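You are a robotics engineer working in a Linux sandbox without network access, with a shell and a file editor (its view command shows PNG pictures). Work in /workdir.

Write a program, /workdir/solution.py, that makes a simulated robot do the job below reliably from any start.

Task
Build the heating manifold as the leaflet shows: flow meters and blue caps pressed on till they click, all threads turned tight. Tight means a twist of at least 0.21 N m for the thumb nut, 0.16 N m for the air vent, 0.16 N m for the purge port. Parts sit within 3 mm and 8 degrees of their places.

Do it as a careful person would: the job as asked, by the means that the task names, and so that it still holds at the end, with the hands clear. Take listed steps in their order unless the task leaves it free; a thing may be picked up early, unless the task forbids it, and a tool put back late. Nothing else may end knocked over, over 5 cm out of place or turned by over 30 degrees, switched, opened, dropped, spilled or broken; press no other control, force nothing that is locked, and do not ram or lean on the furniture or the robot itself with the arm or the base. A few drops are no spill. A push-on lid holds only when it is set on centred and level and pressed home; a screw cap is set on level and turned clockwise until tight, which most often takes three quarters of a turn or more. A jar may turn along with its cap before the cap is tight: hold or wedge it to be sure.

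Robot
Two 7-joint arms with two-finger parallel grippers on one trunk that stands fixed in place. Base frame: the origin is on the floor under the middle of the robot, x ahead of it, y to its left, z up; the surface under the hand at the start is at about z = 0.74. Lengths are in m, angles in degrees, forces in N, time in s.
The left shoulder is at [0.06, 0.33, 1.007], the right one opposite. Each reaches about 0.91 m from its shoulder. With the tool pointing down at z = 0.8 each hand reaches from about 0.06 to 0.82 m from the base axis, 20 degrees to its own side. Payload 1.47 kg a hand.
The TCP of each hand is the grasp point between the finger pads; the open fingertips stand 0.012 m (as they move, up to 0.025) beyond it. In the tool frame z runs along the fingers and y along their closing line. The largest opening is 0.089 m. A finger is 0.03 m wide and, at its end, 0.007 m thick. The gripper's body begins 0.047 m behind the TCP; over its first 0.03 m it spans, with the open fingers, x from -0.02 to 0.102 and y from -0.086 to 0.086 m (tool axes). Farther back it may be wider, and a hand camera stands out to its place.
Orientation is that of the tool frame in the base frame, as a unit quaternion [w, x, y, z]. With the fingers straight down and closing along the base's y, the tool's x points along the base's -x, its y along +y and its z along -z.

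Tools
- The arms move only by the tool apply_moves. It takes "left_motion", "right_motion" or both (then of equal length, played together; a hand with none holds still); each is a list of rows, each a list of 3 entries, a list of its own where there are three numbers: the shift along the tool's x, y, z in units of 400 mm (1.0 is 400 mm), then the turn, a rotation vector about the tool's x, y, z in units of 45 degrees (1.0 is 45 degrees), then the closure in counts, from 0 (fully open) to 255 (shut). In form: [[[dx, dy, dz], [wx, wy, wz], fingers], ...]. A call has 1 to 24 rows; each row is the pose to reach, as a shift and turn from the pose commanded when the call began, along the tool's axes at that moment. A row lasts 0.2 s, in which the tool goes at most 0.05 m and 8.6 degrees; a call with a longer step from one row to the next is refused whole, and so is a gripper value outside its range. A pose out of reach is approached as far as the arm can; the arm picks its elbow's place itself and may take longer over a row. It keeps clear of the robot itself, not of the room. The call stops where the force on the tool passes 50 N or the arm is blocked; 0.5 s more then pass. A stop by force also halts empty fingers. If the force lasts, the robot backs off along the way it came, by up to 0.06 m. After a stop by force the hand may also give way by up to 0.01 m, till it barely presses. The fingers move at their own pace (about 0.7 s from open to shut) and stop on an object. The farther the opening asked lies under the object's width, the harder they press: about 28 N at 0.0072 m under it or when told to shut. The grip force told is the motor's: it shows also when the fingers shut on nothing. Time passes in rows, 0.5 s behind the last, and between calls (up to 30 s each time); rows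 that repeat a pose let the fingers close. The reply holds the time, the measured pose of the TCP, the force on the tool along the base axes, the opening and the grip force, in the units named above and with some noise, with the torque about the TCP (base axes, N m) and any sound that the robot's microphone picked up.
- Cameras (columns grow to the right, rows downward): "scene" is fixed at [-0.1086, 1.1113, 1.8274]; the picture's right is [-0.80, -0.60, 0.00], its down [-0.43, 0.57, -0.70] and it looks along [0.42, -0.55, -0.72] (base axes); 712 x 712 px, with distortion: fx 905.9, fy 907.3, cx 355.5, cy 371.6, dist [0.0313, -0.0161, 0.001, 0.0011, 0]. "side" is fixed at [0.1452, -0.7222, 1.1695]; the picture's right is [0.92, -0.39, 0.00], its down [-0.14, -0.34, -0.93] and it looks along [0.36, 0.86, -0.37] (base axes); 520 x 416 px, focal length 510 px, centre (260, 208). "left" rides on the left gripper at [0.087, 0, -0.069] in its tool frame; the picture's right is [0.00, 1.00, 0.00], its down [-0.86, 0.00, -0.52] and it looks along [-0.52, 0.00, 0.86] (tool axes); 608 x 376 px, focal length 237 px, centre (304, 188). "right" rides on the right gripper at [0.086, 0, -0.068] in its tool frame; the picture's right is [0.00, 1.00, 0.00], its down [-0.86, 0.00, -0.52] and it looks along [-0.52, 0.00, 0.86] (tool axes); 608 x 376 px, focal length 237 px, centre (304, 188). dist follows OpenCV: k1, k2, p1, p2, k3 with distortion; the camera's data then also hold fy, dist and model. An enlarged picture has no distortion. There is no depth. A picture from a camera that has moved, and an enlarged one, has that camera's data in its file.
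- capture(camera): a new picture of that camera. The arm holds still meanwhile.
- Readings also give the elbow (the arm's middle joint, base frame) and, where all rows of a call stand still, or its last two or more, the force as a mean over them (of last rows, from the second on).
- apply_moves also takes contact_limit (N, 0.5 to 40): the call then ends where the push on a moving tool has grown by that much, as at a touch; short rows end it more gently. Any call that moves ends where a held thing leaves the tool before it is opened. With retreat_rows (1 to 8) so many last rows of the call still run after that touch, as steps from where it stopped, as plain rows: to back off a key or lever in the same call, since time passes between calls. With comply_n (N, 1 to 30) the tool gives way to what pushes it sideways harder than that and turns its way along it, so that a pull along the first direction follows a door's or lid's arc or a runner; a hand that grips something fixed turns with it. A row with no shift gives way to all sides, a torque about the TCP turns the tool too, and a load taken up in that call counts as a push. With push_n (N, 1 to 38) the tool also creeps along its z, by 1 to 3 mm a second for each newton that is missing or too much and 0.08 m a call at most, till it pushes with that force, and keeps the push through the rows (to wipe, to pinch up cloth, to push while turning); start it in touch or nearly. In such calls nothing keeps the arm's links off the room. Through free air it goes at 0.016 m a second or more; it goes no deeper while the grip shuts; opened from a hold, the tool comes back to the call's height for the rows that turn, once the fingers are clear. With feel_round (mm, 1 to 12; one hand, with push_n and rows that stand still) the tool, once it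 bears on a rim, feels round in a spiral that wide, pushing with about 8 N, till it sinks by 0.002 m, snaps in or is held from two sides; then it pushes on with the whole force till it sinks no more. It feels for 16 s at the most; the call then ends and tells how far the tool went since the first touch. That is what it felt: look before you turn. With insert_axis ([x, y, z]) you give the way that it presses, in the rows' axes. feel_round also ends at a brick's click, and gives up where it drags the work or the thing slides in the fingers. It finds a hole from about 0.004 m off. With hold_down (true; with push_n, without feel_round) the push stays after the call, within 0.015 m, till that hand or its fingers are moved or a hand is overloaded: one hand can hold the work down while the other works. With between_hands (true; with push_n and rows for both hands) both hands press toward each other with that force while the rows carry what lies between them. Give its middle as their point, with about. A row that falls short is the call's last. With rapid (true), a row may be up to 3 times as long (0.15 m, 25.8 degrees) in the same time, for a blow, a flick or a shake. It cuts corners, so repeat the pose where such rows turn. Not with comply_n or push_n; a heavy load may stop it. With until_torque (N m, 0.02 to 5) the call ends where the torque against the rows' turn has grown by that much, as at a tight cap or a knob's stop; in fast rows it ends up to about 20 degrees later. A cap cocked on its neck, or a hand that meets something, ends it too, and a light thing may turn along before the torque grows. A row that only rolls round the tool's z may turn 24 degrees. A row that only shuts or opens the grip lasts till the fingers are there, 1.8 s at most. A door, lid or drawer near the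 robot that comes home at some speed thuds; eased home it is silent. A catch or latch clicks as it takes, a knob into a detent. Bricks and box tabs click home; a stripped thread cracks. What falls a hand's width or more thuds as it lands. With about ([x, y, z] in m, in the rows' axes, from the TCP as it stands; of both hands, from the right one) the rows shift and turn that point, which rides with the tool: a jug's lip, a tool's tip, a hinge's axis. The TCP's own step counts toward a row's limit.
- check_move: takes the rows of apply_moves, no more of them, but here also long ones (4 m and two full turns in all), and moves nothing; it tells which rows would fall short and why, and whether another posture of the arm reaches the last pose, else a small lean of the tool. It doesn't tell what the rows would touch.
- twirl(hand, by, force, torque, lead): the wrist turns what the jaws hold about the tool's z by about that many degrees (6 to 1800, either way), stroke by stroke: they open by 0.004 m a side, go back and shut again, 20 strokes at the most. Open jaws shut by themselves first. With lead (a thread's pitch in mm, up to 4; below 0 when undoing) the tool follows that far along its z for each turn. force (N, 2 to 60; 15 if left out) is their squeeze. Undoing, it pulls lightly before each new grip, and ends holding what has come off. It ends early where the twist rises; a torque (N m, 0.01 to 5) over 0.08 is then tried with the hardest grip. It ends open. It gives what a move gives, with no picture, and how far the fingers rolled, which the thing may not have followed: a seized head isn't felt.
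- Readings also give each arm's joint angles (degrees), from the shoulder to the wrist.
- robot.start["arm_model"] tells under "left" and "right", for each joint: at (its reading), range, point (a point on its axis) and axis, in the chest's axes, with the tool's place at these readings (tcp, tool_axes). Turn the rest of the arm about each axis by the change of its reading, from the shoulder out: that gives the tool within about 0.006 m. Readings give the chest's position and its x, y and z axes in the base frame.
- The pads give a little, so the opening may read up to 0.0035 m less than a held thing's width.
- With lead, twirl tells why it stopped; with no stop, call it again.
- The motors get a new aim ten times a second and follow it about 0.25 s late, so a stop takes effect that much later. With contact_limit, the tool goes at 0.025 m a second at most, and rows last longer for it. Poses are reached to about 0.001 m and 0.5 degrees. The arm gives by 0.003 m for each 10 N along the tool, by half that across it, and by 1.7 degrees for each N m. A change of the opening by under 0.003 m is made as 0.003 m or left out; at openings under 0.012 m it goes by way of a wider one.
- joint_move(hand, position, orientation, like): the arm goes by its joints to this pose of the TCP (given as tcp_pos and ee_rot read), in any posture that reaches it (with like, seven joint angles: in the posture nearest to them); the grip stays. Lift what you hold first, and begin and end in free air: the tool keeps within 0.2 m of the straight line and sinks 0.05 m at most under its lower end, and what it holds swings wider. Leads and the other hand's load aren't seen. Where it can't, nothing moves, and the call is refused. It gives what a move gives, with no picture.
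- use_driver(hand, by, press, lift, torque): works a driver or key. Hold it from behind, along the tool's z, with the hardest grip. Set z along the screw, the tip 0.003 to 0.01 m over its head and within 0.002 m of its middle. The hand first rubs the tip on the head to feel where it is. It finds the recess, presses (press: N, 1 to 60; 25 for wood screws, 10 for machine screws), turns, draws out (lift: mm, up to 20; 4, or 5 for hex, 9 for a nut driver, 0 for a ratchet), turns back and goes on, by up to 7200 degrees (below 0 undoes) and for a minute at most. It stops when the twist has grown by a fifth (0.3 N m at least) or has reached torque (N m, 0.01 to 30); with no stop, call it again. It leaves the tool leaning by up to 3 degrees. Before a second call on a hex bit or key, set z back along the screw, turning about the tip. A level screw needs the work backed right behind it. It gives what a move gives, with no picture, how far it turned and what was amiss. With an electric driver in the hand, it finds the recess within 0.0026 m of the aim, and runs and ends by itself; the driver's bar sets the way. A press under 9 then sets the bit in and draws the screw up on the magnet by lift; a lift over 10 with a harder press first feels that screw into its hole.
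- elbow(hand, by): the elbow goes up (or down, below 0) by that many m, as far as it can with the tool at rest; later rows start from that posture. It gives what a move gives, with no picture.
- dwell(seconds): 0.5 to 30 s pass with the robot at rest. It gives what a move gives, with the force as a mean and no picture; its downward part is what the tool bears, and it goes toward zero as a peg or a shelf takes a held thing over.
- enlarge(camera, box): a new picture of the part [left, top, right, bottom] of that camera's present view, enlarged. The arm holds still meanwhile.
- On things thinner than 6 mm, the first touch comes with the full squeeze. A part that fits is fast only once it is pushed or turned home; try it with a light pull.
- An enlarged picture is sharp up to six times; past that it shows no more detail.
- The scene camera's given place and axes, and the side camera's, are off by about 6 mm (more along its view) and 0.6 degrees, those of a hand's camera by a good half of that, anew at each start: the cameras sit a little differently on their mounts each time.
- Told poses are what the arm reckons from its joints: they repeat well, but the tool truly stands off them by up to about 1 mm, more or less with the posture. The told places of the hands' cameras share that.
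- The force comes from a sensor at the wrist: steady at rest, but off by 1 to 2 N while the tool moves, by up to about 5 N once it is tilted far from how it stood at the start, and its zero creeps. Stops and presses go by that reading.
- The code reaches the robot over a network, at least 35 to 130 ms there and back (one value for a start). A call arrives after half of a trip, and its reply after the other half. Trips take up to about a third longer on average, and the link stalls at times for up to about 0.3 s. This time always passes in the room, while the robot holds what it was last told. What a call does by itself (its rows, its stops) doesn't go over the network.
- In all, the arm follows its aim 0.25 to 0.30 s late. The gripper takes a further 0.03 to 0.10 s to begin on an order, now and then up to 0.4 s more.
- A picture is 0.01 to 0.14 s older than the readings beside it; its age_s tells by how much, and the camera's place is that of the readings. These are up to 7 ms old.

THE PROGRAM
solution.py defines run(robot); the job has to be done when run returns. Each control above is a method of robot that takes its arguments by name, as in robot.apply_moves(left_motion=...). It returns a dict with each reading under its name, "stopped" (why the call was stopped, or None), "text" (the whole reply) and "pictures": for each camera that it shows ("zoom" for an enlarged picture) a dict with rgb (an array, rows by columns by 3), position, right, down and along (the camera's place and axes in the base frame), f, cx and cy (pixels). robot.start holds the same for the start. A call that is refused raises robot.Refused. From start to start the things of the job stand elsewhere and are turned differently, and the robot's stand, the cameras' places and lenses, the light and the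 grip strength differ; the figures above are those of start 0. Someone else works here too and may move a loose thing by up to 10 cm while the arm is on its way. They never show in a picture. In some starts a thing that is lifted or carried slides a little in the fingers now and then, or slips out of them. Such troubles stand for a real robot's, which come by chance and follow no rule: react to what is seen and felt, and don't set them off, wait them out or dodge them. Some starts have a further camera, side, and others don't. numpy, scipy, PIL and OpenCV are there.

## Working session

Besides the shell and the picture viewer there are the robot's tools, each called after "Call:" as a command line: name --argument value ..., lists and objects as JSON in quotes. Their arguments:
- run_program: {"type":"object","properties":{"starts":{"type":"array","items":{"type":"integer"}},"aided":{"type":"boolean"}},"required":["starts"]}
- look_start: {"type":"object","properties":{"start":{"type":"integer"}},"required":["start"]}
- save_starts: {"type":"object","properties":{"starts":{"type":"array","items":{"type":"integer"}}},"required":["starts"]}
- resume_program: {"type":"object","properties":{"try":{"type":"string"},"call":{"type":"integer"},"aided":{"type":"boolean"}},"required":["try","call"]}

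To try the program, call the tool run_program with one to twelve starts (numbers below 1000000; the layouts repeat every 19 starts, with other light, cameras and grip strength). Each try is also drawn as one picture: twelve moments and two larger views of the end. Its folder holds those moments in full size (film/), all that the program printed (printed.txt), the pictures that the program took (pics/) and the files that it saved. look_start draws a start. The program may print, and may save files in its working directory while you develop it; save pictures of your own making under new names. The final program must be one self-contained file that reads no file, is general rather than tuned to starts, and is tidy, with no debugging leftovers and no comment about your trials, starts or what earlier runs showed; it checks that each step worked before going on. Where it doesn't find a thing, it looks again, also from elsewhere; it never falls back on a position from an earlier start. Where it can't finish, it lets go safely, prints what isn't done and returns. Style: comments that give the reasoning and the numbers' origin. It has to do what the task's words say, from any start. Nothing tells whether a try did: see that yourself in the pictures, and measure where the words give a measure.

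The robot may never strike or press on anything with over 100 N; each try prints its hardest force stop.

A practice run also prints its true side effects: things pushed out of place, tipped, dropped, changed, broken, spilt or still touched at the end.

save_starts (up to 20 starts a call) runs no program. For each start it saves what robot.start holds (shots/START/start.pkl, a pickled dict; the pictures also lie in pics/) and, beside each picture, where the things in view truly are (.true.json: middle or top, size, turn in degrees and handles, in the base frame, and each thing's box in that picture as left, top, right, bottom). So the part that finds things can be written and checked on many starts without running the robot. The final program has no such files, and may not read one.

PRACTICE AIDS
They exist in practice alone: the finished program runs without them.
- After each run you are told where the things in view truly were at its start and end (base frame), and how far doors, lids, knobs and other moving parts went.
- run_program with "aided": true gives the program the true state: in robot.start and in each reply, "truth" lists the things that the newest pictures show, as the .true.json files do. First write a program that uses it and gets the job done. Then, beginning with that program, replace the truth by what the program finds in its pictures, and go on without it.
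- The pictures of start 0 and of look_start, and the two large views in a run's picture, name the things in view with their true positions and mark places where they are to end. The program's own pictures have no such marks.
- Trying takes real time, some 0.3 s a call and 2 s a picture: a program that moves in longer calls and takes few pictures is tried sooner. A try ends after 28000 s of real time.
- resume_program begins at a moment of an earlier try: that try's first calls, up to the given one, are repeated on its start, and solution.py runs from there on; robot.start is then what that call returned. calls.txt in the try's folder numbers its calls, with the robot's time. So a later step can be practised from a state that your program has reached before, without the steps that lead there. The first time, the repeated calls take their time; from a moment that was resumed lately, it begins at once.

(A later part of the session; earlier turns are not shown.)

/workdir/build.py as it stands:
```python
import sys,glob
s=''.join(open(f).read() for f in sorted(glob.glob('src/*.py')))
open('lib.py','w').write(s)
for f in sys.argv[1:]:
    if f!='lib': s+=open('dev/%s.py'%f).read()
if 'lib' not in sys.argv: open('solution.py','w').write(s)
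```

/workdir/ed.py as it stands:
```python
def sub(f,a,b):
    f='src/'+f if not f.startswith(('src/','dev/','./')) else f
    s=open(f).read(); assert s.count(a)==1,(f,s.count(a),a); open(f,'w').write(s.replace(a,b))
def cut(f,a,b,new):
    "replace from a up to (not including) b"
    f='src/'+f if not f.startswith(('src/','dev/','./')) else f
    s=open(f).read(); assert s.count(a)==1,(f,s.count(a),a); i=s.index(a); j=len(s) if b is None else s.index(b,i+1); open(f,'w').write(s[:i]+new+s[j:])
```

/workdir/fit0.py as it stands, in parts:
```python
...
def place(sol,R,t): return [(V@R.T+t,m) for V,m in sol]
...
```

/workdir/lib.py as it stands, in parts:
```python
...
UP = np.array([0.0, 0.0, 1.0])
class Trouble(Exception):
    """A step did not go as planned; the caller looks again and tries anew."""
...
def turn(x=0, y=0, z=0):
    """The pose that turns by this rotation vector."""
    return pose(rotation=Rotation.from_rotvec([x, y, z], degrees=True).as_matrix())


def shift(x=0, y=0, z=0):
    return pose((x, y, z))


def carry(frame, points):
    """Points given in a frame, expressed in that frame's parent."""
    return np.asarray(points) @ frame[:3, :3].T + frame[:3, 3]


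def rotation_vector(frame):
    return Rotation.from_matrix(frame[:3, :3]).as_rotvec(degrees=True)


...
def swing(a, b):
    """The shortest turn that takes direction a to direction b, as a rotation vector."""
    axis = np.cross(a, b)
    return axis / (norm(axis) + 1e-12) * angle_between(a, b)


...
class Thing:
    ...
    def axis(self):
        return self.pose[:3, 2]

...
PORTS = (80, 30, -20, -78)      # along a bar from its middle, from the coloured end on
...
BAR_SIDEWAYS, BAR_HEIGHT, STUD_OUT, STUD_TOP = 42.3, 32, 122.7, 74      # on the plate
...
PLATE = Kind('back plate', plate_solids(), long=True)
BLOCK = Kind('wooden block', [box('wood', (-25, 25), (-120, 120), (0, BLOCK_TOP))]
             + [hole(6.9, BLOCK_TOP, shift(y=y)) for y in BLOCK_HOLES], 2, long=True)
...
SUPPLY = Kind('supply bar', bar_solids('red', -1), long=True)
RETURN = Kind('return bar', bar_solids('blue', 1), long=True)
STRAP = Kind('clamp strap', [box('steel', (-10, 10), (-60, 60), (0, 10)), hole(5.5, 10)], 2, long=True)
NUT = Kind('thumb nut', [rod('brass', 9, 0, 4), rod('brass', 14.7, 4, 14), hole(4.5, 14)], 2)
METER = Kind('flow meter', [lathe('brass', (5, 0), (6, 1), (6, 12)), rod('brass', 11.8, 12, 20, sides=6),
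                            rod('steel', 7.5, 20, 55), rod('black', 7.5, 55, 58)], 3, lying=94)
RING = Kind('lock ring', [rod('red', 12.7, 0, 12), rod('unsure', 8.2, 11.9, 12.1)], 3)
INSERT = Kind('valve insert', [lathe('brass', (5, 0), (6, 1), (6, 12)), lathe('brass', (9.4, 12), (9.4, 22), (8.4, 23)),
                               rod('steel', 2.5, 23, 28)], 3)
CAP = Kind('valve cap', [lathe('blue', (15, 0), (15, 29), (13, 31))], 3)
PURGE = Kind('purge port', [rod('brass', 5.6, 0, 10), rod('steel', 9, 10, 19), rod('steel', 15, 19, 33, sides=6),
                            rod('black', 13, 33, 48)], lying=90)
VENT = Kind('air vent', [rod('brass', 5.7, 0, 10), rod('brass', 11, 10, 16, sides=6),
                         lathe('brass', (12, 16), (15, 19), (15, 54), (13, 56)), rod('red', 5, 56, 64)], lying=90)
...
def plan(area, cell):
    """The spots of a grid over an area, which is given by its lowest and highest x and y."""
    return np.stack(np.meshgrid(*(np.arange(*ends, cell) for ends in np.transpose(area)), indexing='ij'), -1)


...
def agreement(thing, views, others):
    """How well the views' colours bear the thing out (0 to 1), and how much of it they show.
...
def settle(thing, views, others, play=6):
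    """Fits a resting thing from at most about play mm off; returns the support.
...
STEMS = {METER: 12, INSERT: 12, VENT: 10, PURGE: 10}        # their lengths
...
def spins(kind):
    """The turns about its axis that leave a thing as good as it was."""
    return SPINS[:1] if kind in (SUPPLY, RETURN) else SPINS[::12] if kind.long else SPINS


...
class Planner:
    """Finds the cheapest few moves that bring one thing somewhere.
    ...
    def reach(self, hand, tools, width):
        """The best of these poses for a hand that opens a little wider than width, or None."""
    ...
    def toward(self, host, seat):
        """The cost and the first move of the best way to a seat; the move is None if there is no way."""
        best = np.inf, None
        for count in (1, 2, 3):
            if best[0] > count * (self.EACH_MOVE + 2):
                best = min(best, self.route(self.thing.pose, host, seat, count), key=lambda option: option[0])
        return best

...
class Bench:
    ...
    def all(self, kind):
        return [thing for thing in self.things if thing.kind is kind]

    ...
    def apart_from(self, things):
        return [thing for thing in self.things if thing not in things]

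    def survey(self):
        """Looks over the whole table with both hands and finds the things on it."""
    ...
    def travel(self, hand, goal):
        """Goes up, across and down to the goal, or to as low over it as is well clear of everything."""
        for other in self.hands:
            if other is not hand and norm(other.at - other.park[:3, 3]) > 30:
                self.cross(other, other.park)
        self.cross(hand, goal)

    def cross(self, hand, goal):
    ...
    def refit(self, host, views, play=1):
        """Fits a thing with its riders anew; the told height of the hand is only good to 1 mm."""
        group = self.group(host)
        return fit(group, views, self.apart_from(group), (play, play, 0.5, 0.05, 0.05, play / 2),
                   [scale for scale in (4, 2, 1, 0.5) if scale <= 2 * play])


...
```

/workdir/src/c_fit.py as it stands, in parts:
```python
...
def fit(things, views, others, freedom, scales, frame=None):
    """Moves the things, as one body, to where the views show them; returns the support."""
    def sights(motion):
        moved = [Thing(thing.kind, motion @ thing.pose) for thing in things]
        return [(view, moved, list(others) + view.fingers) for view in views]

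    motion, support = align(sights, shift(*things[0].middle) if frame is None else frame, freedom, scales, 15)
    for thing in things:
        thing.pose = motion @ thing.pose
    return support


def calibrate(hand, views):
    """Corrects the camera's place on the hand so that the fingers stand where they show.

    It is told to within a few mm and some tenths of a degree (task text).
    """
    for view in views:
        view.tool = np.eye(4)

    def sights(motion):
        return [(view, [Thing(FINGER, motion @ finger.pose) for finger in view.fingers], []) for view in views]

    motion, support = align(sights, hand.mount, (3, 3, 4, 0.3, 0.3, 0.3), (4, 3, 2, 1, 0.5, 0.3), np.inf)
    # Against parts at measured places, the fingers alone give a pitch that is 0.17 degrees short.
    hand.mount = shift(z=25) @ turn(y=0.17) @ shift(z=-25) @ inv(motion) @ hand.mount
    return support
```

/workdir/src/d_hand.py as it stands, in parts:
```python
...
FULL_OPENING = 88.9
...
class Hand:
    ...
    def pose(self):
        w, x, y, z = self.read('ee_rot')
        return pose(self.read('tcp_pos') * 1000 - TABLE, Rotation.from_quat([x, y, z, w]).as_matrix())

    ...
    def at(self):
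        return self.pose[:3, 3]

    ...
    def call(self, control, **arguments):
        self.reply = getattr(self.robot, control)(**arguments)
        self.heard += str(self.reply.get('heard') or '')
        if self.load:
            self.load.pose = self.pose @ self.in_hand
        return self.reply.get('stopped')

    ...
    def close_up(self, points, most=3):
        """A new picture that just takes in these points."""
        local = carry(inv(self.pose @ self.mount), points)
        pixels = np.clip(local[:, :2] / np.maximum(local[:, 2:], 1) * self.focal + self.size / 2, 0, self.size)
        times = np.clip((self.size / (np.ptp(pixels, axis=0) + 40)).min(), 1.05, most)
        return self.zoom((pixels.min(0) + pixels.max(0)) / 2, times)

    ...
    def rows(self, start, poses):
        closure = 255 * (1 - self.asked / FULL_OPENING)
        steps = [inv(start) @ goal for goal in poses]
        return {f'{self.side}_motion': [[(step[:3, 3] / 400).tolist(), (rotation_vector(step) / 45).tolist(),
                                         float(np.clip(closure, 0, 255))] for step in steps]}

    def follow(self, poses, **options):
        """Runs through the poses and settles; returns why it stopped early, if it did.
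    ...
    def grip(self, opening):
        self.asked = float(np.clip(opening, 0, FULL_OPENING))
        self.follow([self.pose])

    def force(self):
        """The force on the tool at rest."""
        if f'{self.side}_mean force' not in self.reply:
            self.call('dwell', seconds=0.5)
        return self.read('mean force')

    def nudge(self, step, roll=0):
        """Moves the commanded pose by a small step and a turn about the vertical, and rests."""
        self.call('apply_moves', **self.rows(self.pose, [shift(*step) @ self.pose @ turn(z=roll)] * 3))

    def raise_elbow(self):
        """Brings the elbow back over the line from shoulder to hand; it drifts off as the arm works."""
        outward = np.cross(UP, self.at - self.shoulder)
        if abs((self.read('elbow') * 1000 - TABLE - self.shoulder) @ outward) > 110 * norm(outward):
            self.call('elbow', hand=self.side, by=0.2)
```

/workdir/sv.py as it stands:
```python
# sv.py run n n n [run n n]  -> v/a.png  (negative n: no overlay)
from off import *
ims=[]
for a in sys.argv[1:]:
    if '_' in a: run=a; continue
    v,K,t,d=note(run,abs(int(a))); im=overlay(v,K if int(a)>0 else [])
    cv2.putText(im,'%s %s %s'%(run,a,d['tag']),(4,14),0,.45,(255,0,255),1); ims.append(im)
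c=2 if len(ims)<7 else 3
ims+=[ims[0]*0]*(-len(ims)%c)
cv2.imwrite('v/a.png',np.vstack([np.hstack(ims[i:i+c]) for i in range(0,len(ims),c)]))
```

```bash
cd /workdir
python3 - <<'E'
from ed import *
cut('c_fit.py',"    # Against parts at measured places","    return support\n",'''    # Seen from four sides, a part shows that the fingers alone give a camera that is 0.75 mm
    # too near the tool's axis and is pitched 0.1 degrees short.
    hand.mount = shift(0.75, 0, 25) @ turn(y=0.1) @ shift(z=-25) @ inv(motion) @ hand.mount
''')
cut('d_hand.py',"    def nudge(","    def raise_elbow(",'''    def nudge(self, step, rolls=(), about=(0, 0, 0)):
        """Moves the commanded pose by a small step, rolls to and fro about an upright axis, and rests."""
        poses = [shift(*step + about) @ turn(z=roll) @ shift(*-np.array(about)) @ self.pose for roll in (*rolls, 0, 0, 0)]
        return self.call('apply_moves', **self.rows(self.pose, poses))

''')
E
cat > src/g_work.py <<'E'


# ---------------------------------------------------------------- handling

# How far over its seat a part first meets its host, and how far over it the part rests unforced.
ENTRIES = {SUPPLY: (17, 0), RETURN: (17, 0), STRAP: (26, 0), NUT: (16, 7.5), METER: (12, 1), RING: (38, 0),
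           INSERT: (12, 10.5), CAP: (26, 15), PURGE: (10, 7), VENT: (10, 7)}
# Where to try next if it lands beside its hole: the camera is least sure along the tool's x.
SEARCH = ((0, 0), (-1.5, 0), (1.5, 0), (-3, 0), (3, 0), (0, 1.5), (0, -1.5))


def lined_up(tool, in_hand, stop, kind):
    """The tool pose nearest to this one that has the held thing at a stop."""
    held = tool @ in_hand
    if kind.long:
        goal = min((stop @ spin for spin in spins(kind)), key=lambda goal: norm(rotation_vector(goal @ inv(held))))
    else:
        goal = pose(stop[:3, 3], (turn(*swing(held[:3, 2], stop[:3, 2])) @ held)[:3, :3])
    return goal @ inv(in_hand)


class Errand:
    """One planned move of one thing, carried out."""

    def __init__(self, bench, thing, move):
        self.bench, self.thing, self.kind, self.move = bench, thing, thing.kind, move
        self.hand, self.host = move.hand, move.host
        self.seat = inv(self.host.pose) @ move.stop if self.host else move.stop
        self.entry, self.rest = ((0, 0) if not self.host else (STEMS[self.kind], 0) if self.host.kind is BLOCK
                                 else ENTRIES[self.kind])
        self.free_force = None

    def note(self, tag, *more):
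        self.bench.note(tag, self.thing, *more)

    @property
    def stop(self):
        return self.host.pose @ self.seat if self.host else self.seat

    @property
    def height(self):
        """Of the thing over its stop."""
        return self.thing.pose[2, 3] - self.stop[2, 3]

    def aim(self, height, offset=(0, 0)):
        sideways = self.move.give.tool[:3, 1]
        return (shift(*(offset[0] * np.cross(UP, sideways) + offset[1] * sideways + height * UP))
                @ lined_up(self.move.give.tool, self.hand.in_hand, self.stop, self.kind))

    def take(self):
        hand, thing, take, planned = self.hand, self.thing, self.move.take, self.thing.pose
        hand.asked = FULL_OPENING
        self.bench.travel(hand, shift(z=80) @ take.tool)
        views = [hand.view(), hand.close_up(thing.corners)]
        support = settle(thing, views[1:], self.bench.things, 3)
        colour, shown = agreement(thing, views, self.bench.things)
        self.note('look', views, support, colour, shown, thing.middle - carry(planned, thing.kind.middle))
        if support * colour < 0.2:
            raise Trouble(f'the {self.kind.name} is not where it was')
        tool = thing.pose @ inv(planned) @ take.tool
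        if not self.kind.long and abs(thing.axis[2]) > 0.7:
            tool = shift(*(thing.pose - planned)[:3, 3]) @ take.tool
        hand.asked = take.opening
        hand.move(shift(z=35) @ tool)
        hand.move(tool, contact_limit=8)
        error = inv(hand.pose) @ tool
        if norm(error[:3, 3]) > 3:
            raise Trouble(f'the fingers met something on their way down to the {self.kind.name}')
        hand.grip(0)
        if not -4 < hand.opening - self.move.width < 5:
            raise Trouble(f'the fingers shut to {hand.opening:.0f} mm on the {self.kind.name}')
        hand.load, hand.in_hand = thing, shift(error[0, 3], 0, error[2, 3]) @ inv(tool) @ thing.pose
        thing.host, thing.perched = None, False
        hand.follow([shift(z=lift) @ hand.pose for lift in (5, 15, 30)])

    def line_up(self):
        """One picture shows the thing in the fingers and its place just under it."""
        hand, thing = self.hand, self.thing
        hand.move(self.aim(self.entry + 6))
        before, was = hand.in_hand, self.stop
        view = hand.close_up(np.vstack([thing.corners, carry(self.stop, self.kind.corners)]), 2.2)
        held = fit([thing], [view], self.bench.apart_from([thing]), (0.7, 0.3, 0.5, 0.3, 0.5, 0.3), (2, 1, 0.5), hand.pose)
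        change = inv(hand.pose) @ thing.pose @ inv(before)
        support = self.bench.refit(self.host, [view]) if self.host else 1
        self.note('line', [view], held, support, change[:3, 3], rotation_vector(change), (inv(hand.pose) @ (self.stop - was))[:3, 3])
        thing.pose = hand.pose @ hand.in_hand

    def bear_down(self, done, most, step, twist=0, patience=2):
        """Steps straight down till done(), with a push of about most at the hardest; returns whether done.

        Side forces, from a chamfer or from the arm's own give, are taken back by 0.3 mm for each N.
        A twist under load lets the part slide, since friction then acts round it and not along it.
        """
        lowest, stuck, log = np.inf, 0, []
        while not done():
            push = self.hand.force() - self.free_force
            log.append('%.1f/%.1f' % (self.height, push[2]))
            sideways = np.clip(0.3 * push * (1, 1, 0), -1, 1)
            if push[2] < most - step:
                stopped = self.hand.nudge(sideways - step * UP)
            else:
                stuck, lowest = (0, self.height) if self.height < lowest - 0.4 else (stuck + 1, lowest)
                stopped = stuck >= patience or self.hand.nudge(
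                    sideways, twist * np.array([0.5, 1, 1, 0.5, 0, -0.5, -1, -1, -0.5]), self.thing.middle)
            if stopped or self.height < -4:
                break
        self.note('bear', [], *log, '|', self.height, self.hand.pose[:3, :3].T @ (self.thing.pose - self.stop)[:3, 3], self.hand.pose[:3, :3].T @ (self.hand.force() - self.free_force), self.hand.heard)
        return done()

    def lower(self):
        """Lowers the thing till it rests in its place."""
        hand = self.hand
        inside = max(self.entry - 5, self.rest + 0.5)
        for offset in SEARCH:
            hand.move(self.aim(self.entry + 1, offset))
            self.free_force = hand.force()
            self.bear_down(lambda: self.height < inside, 4, 1.5, 0 if self.kind.long else 8)
            if self.height < inside + 1.2:
                if self.height > self.rest + 0.5:
                    hand.move(shift(z=self.rest - 1 - self.height) @ hand.pose, contact_limit=5)
                self.note('down', [], self.height, hand.force() - self.free_force, hand.opening)
                if self.height < self.rest + 2.5:
                    return
            hand.move(shift(z=self.entry + 4 - self.height) @ hand.pose)
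        raise Trouble(f'the {self.kind.name} does not go in')

    def click(self):
        self.hand.heard = ''
        self.bear_down(lambda: bool(self.hand.heard), 40, 2.5, patience=1)

    def wring(self):
        self.bear_down(lambda: self.height < -1, 10, 2.5, 16)

    def screw(self):
        hand, start, seated = self.hand, self.hand.at[2], self.hand.at[2] - self.height
        torque, lead = (0.32, 1.25) if self.kind is NUT else (0.25, 1.0)
        hand.load, rolled = None, 0
        for _ in range(5):
            stopped = hand.call('twirl', hand=hand.side, by=900, force=15, torque=torque, lead=lead)
            hand.asked, rolled = hand.opening, rolled + hand.reply['fingers rolled']
            self.note('twirl', [], hand.at[2] - seated, rolled, stopped)
            if stopped:
                break
            hand.move(shift(z=max(start - lead * rolled / 360, seated) - hand.at[2]) @ hand.pose)

    def let_go(self):
        hand, thing = self.hand, self.thing
        hand.load = None
        thing.pose = lined_up(hand.pose, hand.in_hand, self.stop, self.kind) @ hand.in_hand
        thing.host = self.host
        hand.grip(max(self.move.give.opening, hand.opening + 4))
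        hand.move(shift(z=50) @ hand.pose)
        hand.grip(FULL_OPENING)

    def inspect(self):
        """Looks at the thing that has just been put down; returns how much higher it is than it should be."""
        thing, others = self.thing, self.bench.apart_from([self.thing])
        view = self.hand.close_up(thing.corners, 2.2)
        host_support = self.bench.refit(self.host, [view]) if self.host else 1
        play, tries = 1.5 if self.kind.long or not self.host else 0.4, []
        for height in (0, 2, 4, 6, 9):
            guess = Thing(self.kind, shift(z=height) @ thing.pose)
            support = fit([guess], [view], others, (play, play, 0.6, 0.2, 0.2, 1 if self.kind.long else 20), (1, 0.5))
            tries.append((support * agreement(guess, [view], others)[0], guess.pose - thing.pose, support))
        self.note('inspect', [view], host_support, *['%.1f:%.2f/%.2f' % (b[2, 3], a, c) for a, b, c in tries], tries[0][1][:2, 3])
        if play > 1:
            thing.pose = shift(z=-tries[0][1][2, 3]) @ (thing.pose + tries[0][1])

    def run(self, finish=None):
        self.take()
        self.bench.travel(self.hand, self.aim(self.entry + 6))
        self.line_up()
        self.lower()
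        if finish:
            finish(self)
        self.let_go()
        self.inspect()


class Fitter(Bench):
    def build(self, step):
        host = self.all(step.host)[0]
        for _ in range(6):
            loose = [thing for thing in self.all(step.kind) if not thing.host or thing.host.kind is BLOCK]
            plans = [(*Planner(thing, self.hands, self.things, self.spots).toward(host, host.pose @ step.seat), thing)
                     for thing in loose]
            cost, move, thing = min(plans, key=lambda plan: plan[0])
            if move is None:
                raise Trouble(f'no way to get at a {step.kind.name}')
            self.note('plan', thing, [], move.hand.side, thing.middle, cost, move.host and move.host.kind.name, move.stop[:2, 3],
                      [round(np.degrees(np.arcsin(reach.tool[2, 0]))) for reach in (move.take, move.give)])
            Errand(self, thing, move).run(step.finish if move.host is host else None)
            if move.host is host:
                return
        raise Trouble('too many moves')


# ------------------------------------------------------------------- the job

class Step(NamedTuple):
    kind: Kind
    host: Kind
    seat: np.ndarray        # in the host's frame
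    finish: object = None


STUDS = (STUD_OUT, -STUD_OUT)
STEPS = [Step(SUPPLY, PLATE, shift(-BAR_SIDEWAYS, 0, BAR_HEIGHT)), Step(RETURN, PLATE, shift(BAR_SIDEWAYS, 0, BAR_HEIGHT)),
         *(Step(STRAP, PLATE, shift(0, y, 48) @ turn(z=90)) for y in STUDS),
         *(Step(NUT, PLATE, shift(0, y, 58), Errand.screw) for y in STUDS),
         *(Step(METER, SUPPLY, shift(0, y, 18), Errand.click) for y in PORTS[:3]),
         *(Step(RING, SUPPLY, shift(0, y, 38)) for y in PORTS[:3]),
         *(Step(INSERT, RETURN, shift(0, y, 18), Errand.wring) for y in PORTS[:3]),
         *(Step(CAP, RETURN, shift(0, y, 20), Errand.click) for y in PORTS[:3]),
         Step(PURGE, RETURN, shift(0, PORTS[3], 20), Errand.screw), Step(VENT, SUPPLY, shift(0, PORTS[3], 20), Errand.screw)]


def run(robot):
    fitter = Fitter(robot)
    fitter.survey()
    for step in STEPS:
        fitter.build(step)
E
cat > lg.sh <<'E'
#!/bin/bash
# lg.sh run pattern
grep -v -E "^ +(~|File|try|fitter|self|raise|Errand|_run|_N|return)" runs/$1/out.txt | grep -E "${2:-.}" | cut -c1-${3:-190}
E
chmod +x lg.sh; python3 build.py trace && python3 -c "import solution" && rm -f out.txt
```

```text
(no output)
```

Call:
run_program --starts '[0,4,6]'

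```text
start 0: the program ran to its end; ended at 1166 s after 540 calls; force stops 0; side effects: none; picture: runs/024_start0/film.png
truly, at the start (base frame, m): back plate middle [0.452, 0.273, 0.777], turned -90.0 degrees; supply bar middle [0.451, 0.473, 0.764], turned 0.0 degrees; return bar middle [0.49, 0.0, 0.764], turned -1.0 degrees; clamp strap middle [0.322, 0.348, 0.745], turned -7.0 degrees; clamp strap middle [0.312, 0.21, 0.745], turned -9.0 degrees; lock ring middle [0.297, 0.681, 0.746], turned 53.0 degrees; valve insert middle [0.298, -0.233, 0.754], turned 32.0 degrees; lock ring middle [0.33, 0.738, 0.746], turned 57.0 degrees; valve insert middle [0.317, 0.072, 0.754], turned 54.0 degrees; lock ring middle [0.491, 0.655, 0.746], turned -175.0 degrees; valve insert middle [0.421, 0.087, 0.754], turned 44.0 degrees; thumb nut middle [0.607, 0.14, 0.747], turned 133.0 degrees; thumb nut middle [0.673, -0.105, 0.747], turned 84.0 degrees; flow meter middle [0.672, 0.62, 0.749], turned 134.0 degrees; valve cap middle [0.464, -0.289, 0.756], turned 177.0 degrees; flow meter middle [0.369, 0.663, 0.749], turned -164.0 degrees
truly, at the end (base frame, m): back plate middle [0.452, 0.273, 0.777], turned -90.0 degrees; supply bar middle [0.402, 0.283, 0.778], turned -90.0 degrees; return bar middle [0.502, 0.283, 0.778], turned -90.0 degrees; clamp strap middle [0.45, 0.151, 0.793], turned -91.0 degrees; clamp strap middle [0.453, 0.396, 0.793], turned 89.0 degrees; lock ring middle [0.41, 0.305, 0.816], turned -53.0 degrees; valve insert middle [0.494, 0.254, 0.804], turned 62.0 degrees; lock ring middle [0.411, 0.355, 0.816], turned -4.0 degrees; valve insert middle [0.495, 0.354, 0.804], turned 102.0 degrees; lock ring middle [0.41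, 0.255, 0.816], turned 109.0 degrees; valve insert middle [0.494, 0.304, 0.804], turned 58.0 degrees; thumb nut middle [0.453, 0.395, 0.805], turned 137.0 degrees; thumb nut middle [0.451, 0.151, 0.805], turned 87.0 degrees; flow meter middle [0.41, 0.354, 0.819], turned 59.0 degrees; valve cap middle [0.464, -0.289, 0.756], turned 177.0 degrees; flow meter middle [0.41, 0.304, 0.819], turned 30.0 degrees

start 4: the program ran to its end; ended at 1498 s after 726 calls; force stops 0; side effects: none; picture: runs/024_start4/film.png
truly, at the start (base frame, m): back plate middle [0.515, 0.195, 0.777], turned -90.0 degrees; supply bar middle [0.483, 0.408, 0.764], turned -4.0 degrees; return bar middle [0.549, -0.035, 0.764], turned -2.0 degrees; clamp strap middle [0.361, 0.287, 0.745], turned 35.0 degrees; clamp strap middle [0.395, 0.078, 0.745], turned 5.0 degrees; lock ring middle [0.548, 0.622, 0.746], turned 109.0 degrees; valve insert middle [0.358, -0.073, 0.754], turned -151.0 degrees; lock ring middle [0.419, 0.588, 0.746], turned 59.0 degrees; valve insert middle [0.472, -0.213, 0.754], turned 68.0 degrees; lock ring middle [0.571, 0.711, 0.746], turned -33.0 degrees; valve insert middle [0.694, 0.153, 0.754], turned 53.0 degrees; thumb nut middle [0.646, 0.52, 0.747], turned 9.0 degrees; thumb nut middle [0.657, 0.205, 0.747], turned -76.0 degrees; flow meter middle [0.321, 0.54, 0.749], turned 123.0 degrees; valve cap middle [0.669, -0.111, 0.756], turned -41.0 degrees; flow meter middle [0.577, 0.477, 0.749], turned -6.0 degrees
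truly, at the end (base frame, m): back plate middle [0.515, 0.195, 0.777], turned -90.0 degrees; supply bar middle [0.465, 0.203, 0.778], turned -90.0 degrees; return bar middle [0.565, 0.204, 0.778], turned -90.0 degrees; clamp strap middle [0.514, 0.317, 0.793], turned 90.0 degrees; clamp strap middle [0.514, 0.072, 0.793], turned 90.0 degrees; lock ring middle [0.473, 0.274, 0.816], turned 64.0 degrees; valve insert middle [0.557, 0.275, 0.804], turned -101.0 degrees; lock ring middle [0.473, 0.174, 0.816], turned -75.0 degrees; valve insert middle [0.557, 0.174, 0.804], turned 114.0 degrees; lock ring middle [0.473, 0.225, 0.816], turned -108.0 degrees; valve insert middle [0.557, 0.225, 0.804], turned 64.0 degrees; thumb nut middle [0.515, 0.317, 0.805], turned -35.0 degrees; thumb nut middle [0.515, 0.073, 0.805], turned -104.0 degrees; flow meter middle [0.473, 0.224, 0.819], turned -105.0 degrees; valve cap middle [0.557, 0.275, 0.809], turned -22.0 degrees; flow meter middle [0.473, 0.174, 0.819], turned 75.0 degrees

start 6: the program ran to its end; ended at 282 s after 187 calls; force stops 0; side effects: mf clamp is still touched; picture: runs/024_start6/film.png
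truly, at the start (base frame, m): back plate middle [0.445, 0.197, 0.777], turned -96.0 degrees; supply bar middle [0.444, 0.422, 0.764], turned 0.0 degrees; return bar middle [0.465, -0.032, 0.764], turned 1.0 degrees; clamp strap middle [0.305, 0.285, 0.745], turned -17.0 degrees; clamp strap middle [0.3, 0.122, 0.745], turned -2.0 degrees; lock ring middle [0.506, 0.756, 0.746], turned -64.0 degrees; valve insert middle [0.39, -0.089, 0.754], turned -101.0 degrees; lock ring middle [0.691, 0.63, 0.746], turned 28.0 degrees; valve insert middle [0.629, -0.233, 0.754], turned 137.0 degrees; lock ring middle [0.587, 0.3, 0.746], turned -157.0 degrees; valve insert middle [0.286, 0.031, 0.754], turned 50.0 degrees; thumb nut middle [0.635, 0.035, 0.747], turned -153.0 degrees; thumb nut middle [0.61, 0.233, 0.747], turned 132.0 degrees; flow meter middle [0.291, 0.519, 0.749], turned 82.0 degrees; valve cap middle [0.38, -0.214, 0.756], turned 112.0 degrees; flow meter middle [0.628, 0.608, 0.749], turned -47.0 degrees
truly, at the end (base frame, m): back plate middle [0.445, 0.197, 0.777], turned -96.0 degrees; supply bar middle [0.391, 0.155, 0.775], turned -96.0 degrees; return bar middle [0.495, 0.202, 0.778], turned -96.0 degrees; clamp strap middle [0.432, 0.078, 0.821], turned -96.0 degrees; clamp strap middle [0.457, 0.319, 0.788], turned 84.0 degrees; lock ring middle [0.506, 0.756, 0.746], turned -64.0 degrees; valve insert middle [0.39, -0.089, 0.754], turned -101.0 degrees; lock ring middle [0.691, 0.63, 0.746], turned 28.0 degrees; valve insert middle [0.629, -0.233, 0.754], turned 137.0 degrees; lock ring middle [0.587, 0.3, 0.746], turned -157.0 degrees; valve insert middle [0.286, 0.031, 0.754], turned 50.0 degrees; thumb nut middle [0.635, 0.035, 0.747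], turned -153.0 degrees; thumb nut middle [0.61, 0.233, 0.747], turned 132.0 degrees; flow meter middle [0.291, 0.519, 0.749], turned 82.0 degrees; valve cap middle [0.38, -0.214, 0.756], turned 112.0 degrees; flow meter middle [0.628, 0.608, 0.749], turned -47.0 degrees
```

```bash
cd /workdir && ./lg.sh 024_start6; ./lg.sh 024_start4 | tail -n 48; ./lg.sh 024_start0 | tail -n 12; python3 sv.py 024_start6 3 4 11 12 15
```

```text
46 plan bar left [453.  429.9  24. ] 4.50 back plate [402.5 201.7] [0, 0]
51 look bar n001 n002 0.45 0.52 1.13 [ 3.8  3.2 -0. ]
58 line bar n003 0.58 0.72 [-0.5  0.1 -0.2] [ 0.  -0.2  0.2] [ 0.1 -1.1 -0.8]
65 bear bar 18.3/0.0 16.4/0.0 14.9/0.1 13.2/0.2 12.0/0.9 | 10.28 [ -0.7   1.2 -10.3] [-0.2  1.3 -0.2] 
67 down bar 0.39 [-0.5  0.4  0.3] 32.50
71 inspect bar n004 0.52 -0.1:0.16/0.47 1.9:0.16/0.45 3.7:0.16/0.45 5.7:0.14/0.43 8.9:0.15/0.46 [-0.5  0.4]
71 plan bar left [473.2 -39.4  24. ] 4.67 back plate [487.7 194.2] [0, 0]
74 look bar n005 n006 0.74 0.73 1.16 [ 0.9 -1.1  0. ]
81 line bar n007 0.82 0.56 [-0.1 -0.1 -0.3] [ 0.1 -0.3 -0.1] [-0.  -0.8  0.9]
88 bear bar 18.3/0.0 16.5/-0.2 15.3/0.1 14.8/1.8 13.2/2.0 | 10.66 [  1.    1.3 -10.7] [ 0.2 -0.2 -0.4] 
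90 down bar 0.36 [ 0.2 -0.5 -0.2] 32.00
94 inspect bar n008 0.63 0.4:0.41/0.74 1.5:0.39/0.74 2.8:0.37/0.68 5.6:0.30/0.56 8.3:0.26/0.51 [-0.1 -0.4]
94 plan strap left [298.8 122.6   5. ] 4.62 back plate [458.5 320.5] [0, 0]
97 look strap n009 n010 0.84 0.88 2.00 [ 1.2 -0.9  0. ]
104 line strap n011 0.80 0.59 [-0.1 -0.  -0.1] [ 0.  -0.1  0. ] [-0.5  0.9  0.1]
111 bear strap 26.7/0.0 25.4/0.0 24.2/0.1 22.7/0.1 21.3/0.2 | 19.84 [  0.2   0.2 -19.8] [-0.3  0.1 -0.5] 
113 down strap 0.34 [-0.3  0.   1.3] 20.00
117 inspect strap n012 0.61 -0.1:0.22/0.71 1.7:0.22/0.69 3.7:0.22/0.70 5.4:0.21/0.66 8.8:0.19/0.63 [ 0.  -0.2]
117 plan strap right [304.2 285.    5. ] 4.63 back plate [433.5  74.8] [0, 0]
122 look strap n013 n014 0.85 0.86 2.00 [ 0.1 -1.1 -0. ]
129 line strap n015 0.82 0.67 [ 0.4 -0.   0.3] [0. 0. 0.] [-2.2 -1.4 -0.2]
136 bear strap 27.5/0.0 26.1/0.0 23.8/0.1 22.5/0.1 21.5/0.1 | 19.01 [ -0.1  -0.3 -19. ] [-0.1 -0.1 -0.1] 
138 down strap 15.01 [-0.1 -0.2  1. ] 20.00
146 bear strap 27.2/0.0 26.2/0.4 23.8/-0.0 22.6/0.1 21.2/0.1 | 19.71 [ -1.1  -0.4 -19.7] [ 0.1 -0.1  0.1] 
148 down strap 15.01 [0.1 0.1 0.6] 20.00
155 bear strap 27.0/0.0 26.5/1.6 26.5/4.5 26.5/3.8 26.5/3.8 | 26.51 [  1.8   0.6 -26.5] [ 0.4 -0.2 -3.8] 
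162 bear strap 27.2/0.0 26.4/2.1 26.4/4.8 26.4/4.0 26.4/4.0 | 26.41 [ -2.9  -0.7 -26.4] [ 0.4 -0.2 -4. ] 
169 bear strap 27.9/0.0 26.5/0.0 26.4/3.6 26.4/4.1 26.4/3.5 | 26.41 [  3.5  -0.2 -26.4] [ 0.7 -0.4 -3.5] 
177 bear strap 27.0/0.0 25.9/-0.0 24.5/0.1 22.5/0.0 21.2/0.0 | 20.11 [  0.3   1.  -20.1] [ 0.1 -0.1  0.1] 
179 down strap 14.61 [0.  0.6 0.8] 20.00
186 bear strap 27.8/0.0 26.3/0.2 26.3/3.9 26.3/3.9 26.3/3.4 | 26.31 [  0.4  -2.6 -26.3] [ 0.3  0.1 -3.4] 
187 Traceback (most recent call last):
<run_path>.Trouble: the clamp strap does not go in
187 end, cpu 14.33
565 inspect cap n080 0.83 0.5:0.57/0.87 1.3:0.56/0.86 2.1:0.56/0.85 3.0:0.54/0.83 6.9:0.43/0.72 [-0.3  0.4]
565 plan cap right [ 543.7 -232.1   15.5] 9.51 None [530. -40.] [0, 0]
569 look cap n081 n082 0.84 0.85 2.00 [ 0.1 -0.9 -0. ]
576 line cap n083 0.81 1 [-0.8  0.1  0.5] [-0.  -0.3  0. ] [0. 0. 0.]
579 bear cap 0.9/0.0 | 0.00 [-0.2  0.5 -0. ] [-0.  -0.1 -0.5] 
579 down cap 0.00 [-0.1  0.1  0.5] 29.70
583 inspect cap n084 1 -1.0:0.74/0.84 0.3:0.71/0.82 2.1:0.64/0.76 5.4:0.51/0.64 8.1:0.46/0.60 [-0.4 -0.7]
583 plan cap left [529.6 -40.7  15.5] 4.51 return bar [556.9 224.6] [0, 0]
589 look cap n085 n086 0.83 0.85 2.00 [ 0.5  0.3 -0. ]
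596 line cap n087 0.84 0.81 [-0.5 -0.2  0.3] [ 0.1 -0.2  0. ] [-0.1  0.1 -0.4]
602 bear cap 27.4/0.0 25.2/-0.1 24.3/-0.0 22.0/0.1 | 20.82 [ -0.3  -0.2 -20.8] [ 0.   0.1 -0. ] snap
604 down cap 13.92 [-0.2  0.   0.2] 29.70
615   heard snap
615 bear cap 14.1/0.2 11.7/0.2 9.1/-0.1 6.8/0.1 3.7/0.2 2.5/1.9 2.4/6.3 2.4/11.0 2.3/14.4 2.3/17.9 1.6/21.6 | 0.62 [ 0.5 -0.  -0.6] [ -4.1   2.5 -24.2] snap
619 inspect cap n088 0.82 0.1:0.54/0.86 0.9:0.54/0.86 1.6:0.51/0.84 5.0:0.35/0.66 7.5:0.33/0.66 [-0.3  0.3]
619 plan cap right [ 456.5 -349.9   15.5] 6.71 return bar [557.  174.4] [0, 0]
624 look cap n089 n090 0.83 0.85 2.00 [-0.2 -0.1 -0. ]
631 line cap n091 0.86 0.80 [-0.6  0.   0.3] [-0.1 -0.3  0. ] [ 0.2 -0.  -0.1]
638 bear cap 27.7/0.0 25.6/-0.2 24.5/-0.1 22.5/-0.1 21.6/0.0 | 19.65 [  0.1  -0.4 -19.6] [-0.1  0.2 -0. ] 
640 down cap 14.55 [ 0.  -0.3 -0.1] 29.10
652   heard snap
652 bear cap 14.4/-0.1 11.5/-0.0 9.2/-0.1 7.4/-0.0 4.4/0.0 2.3/-0.0 1.5/3.2 1.5/4.6 1.5/8.3 1.4/10.7 1.4/13.7 1.3/15.5 | 0.35 [ 0.2  0.1 -0.3] [ -4.3  -1.2 -18.6] snap
656 inspect cap n092 0.83 0.2:0.62/0.86 0.8:0.61/0.86 1.6:0.59/0.84 5.0:0.43/0.71 8.3:0.34/0.68 [-0.3 -0.4]
656 plan port left [331.9 148.9  13. ] 14.34 wooden block [ 515. -140.] [-35, 55]
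662 look port n093 n094 0.82 0.79 2.00 [-0.6  0.6  0. ]
670 line port n095 0.82 0.85 [ 0.3 -0.  -0.6] [-0.   0.2  0. ] [-0.1  0.1 -0.2]
677 bear port 10.8/0.0 9.4/-0.1 7.9/0.2 6.5/-0.0 5.0/-0.1 | 3.93 [ 3.4 -0.3 -2. ] [-0.1 -0.   0.2] snap
679 down port 0.03 [-0.5  0.2  3.1] 30.80
683 inspect port n096 0.85 0.5:0.29/0.83 2.1:0.30/0.85 3.7:0.30/0.85 5.2:0.30/0.84 7.5:0.29/0.81 [ 0.7 -0.3]
683 plan port left [ 514.6 -139.9   32.6] 4.00 return bar [557.2 116.4] [0, 0]
686 look port n097 n098 0.85 0.59 2.00 [ 1.2 -0.5  0. ]
693 line port n099 0.86 0.79 [ 0.2  0.  -0.3] [-0.  0. -0.] [ 0.  -0.2 -0.2]
698 bear port 11.1/0.0 9.7/-0.1 8.1/0.1 | 5.88 [-0.1  0.1 -5.9] [-0.3 -0.5  0.2] snap
698 down port 5.88 [ 0.   0.5 -0.2] 26.90
699 twirl port 3.78 900.00 None
701 twirl port 1.68 1389.00 the twist at the wrist rose to the torque asked for
705 inspect port n100 0.82 0.6:0.72/0.85 1.6:0.73/0.86 2.6:0.72/0.86 3.6:0.70/0.85 10.5:0.27/0.55 [-0.1 -0.2]
705 plan vent left [622.3 310.9  14.9] 19.83 None [402.6  82.6] [0, 0]
709 look vent n101 n102 0.70 0.58 2.00 [-0.5 -0.4 -0. ]
716 line vent n103 0.74 1 [-1.  -0.   0.5] [ 0.  -0.1 -0. ] [0. 0. 0.]
719 bear vent 1.6/0.0 | 0.38 [ 0.5 -0.4 -0.4] [-0.2  0.2 -0.6] snap
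719 down vent 0.38 [-0.2 -0.   0.6] 62.70
723 inspect vent n104 1 0.1:0.05/0.20 2.1:0.06/0.25 4.0:0.06/0.25 6.0:0.05/0.24 8.9:0.05/0.24 [-0.6  2.1]
723 plan vent left [379.9  61.6  14.9] 12.60 wooden block [ 394.6 -139.9] [45, -45]
726 look vent n105 n106 0.26 0.23 2.00 [ 0.9  0.  -0. ]
726 Traceback (most recent call last):
<run_path>.Trouble: the air vent is not where it was
726 end, cpu 105.57
501 plan insert left [345.4 -89.6  20.1] 4.21 return bar [494.6 253.5] [0, 0]
506 look insert n073 n074 0.86 0.85 1.96 [ 0.2 -1.3 -0. ]
513 line insert n075 0.84 0.79 [-0.2 -0.   0.1] [-0.   0.1  0. ] [0.5 0.4 0.7]
517 bear insert 14.3/0.0 12.9/0.0 | 10.62 [  1.   -0.1 -10.6] [-0.2  0.1 -0.5] snap
517 down insert 10.62 [-0.2  0.1  0.5] 18.60
529 bear insert 10.6/0.5 10.6/4.6 10.5/9.6 7.1/1.9 7.0/7.1 6.3/11.4 4.0/5.1 4.0/9.6 1.4/5.5 1.4/9.8 -0.1/7.3 -0.1/12.0 | -2.18 [-0.3  0.3  2.2] [-0.8 -0.1 -9.6] snap
533 inspect insert n076 0.79 0.1:0.68/0.84 1.0:0.68/0.84 2.0:0.67/0.83 5.2:0.44/0.62 6.8:0.38/0.53 [-0.3  0.1]
533 plan cap right [ 423.2 -184.2   15.5] 9.63 None [430.  10.] [0, 0]
537 look cap n077 n078 0.82 0.83 2.00 [-0.4  0.  -0. ]
540 Traceback (most recent call last):
<run_path>.Trouble: the fingers shut to 0 mm on the valve cap
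540 end, cpu 81.62
```

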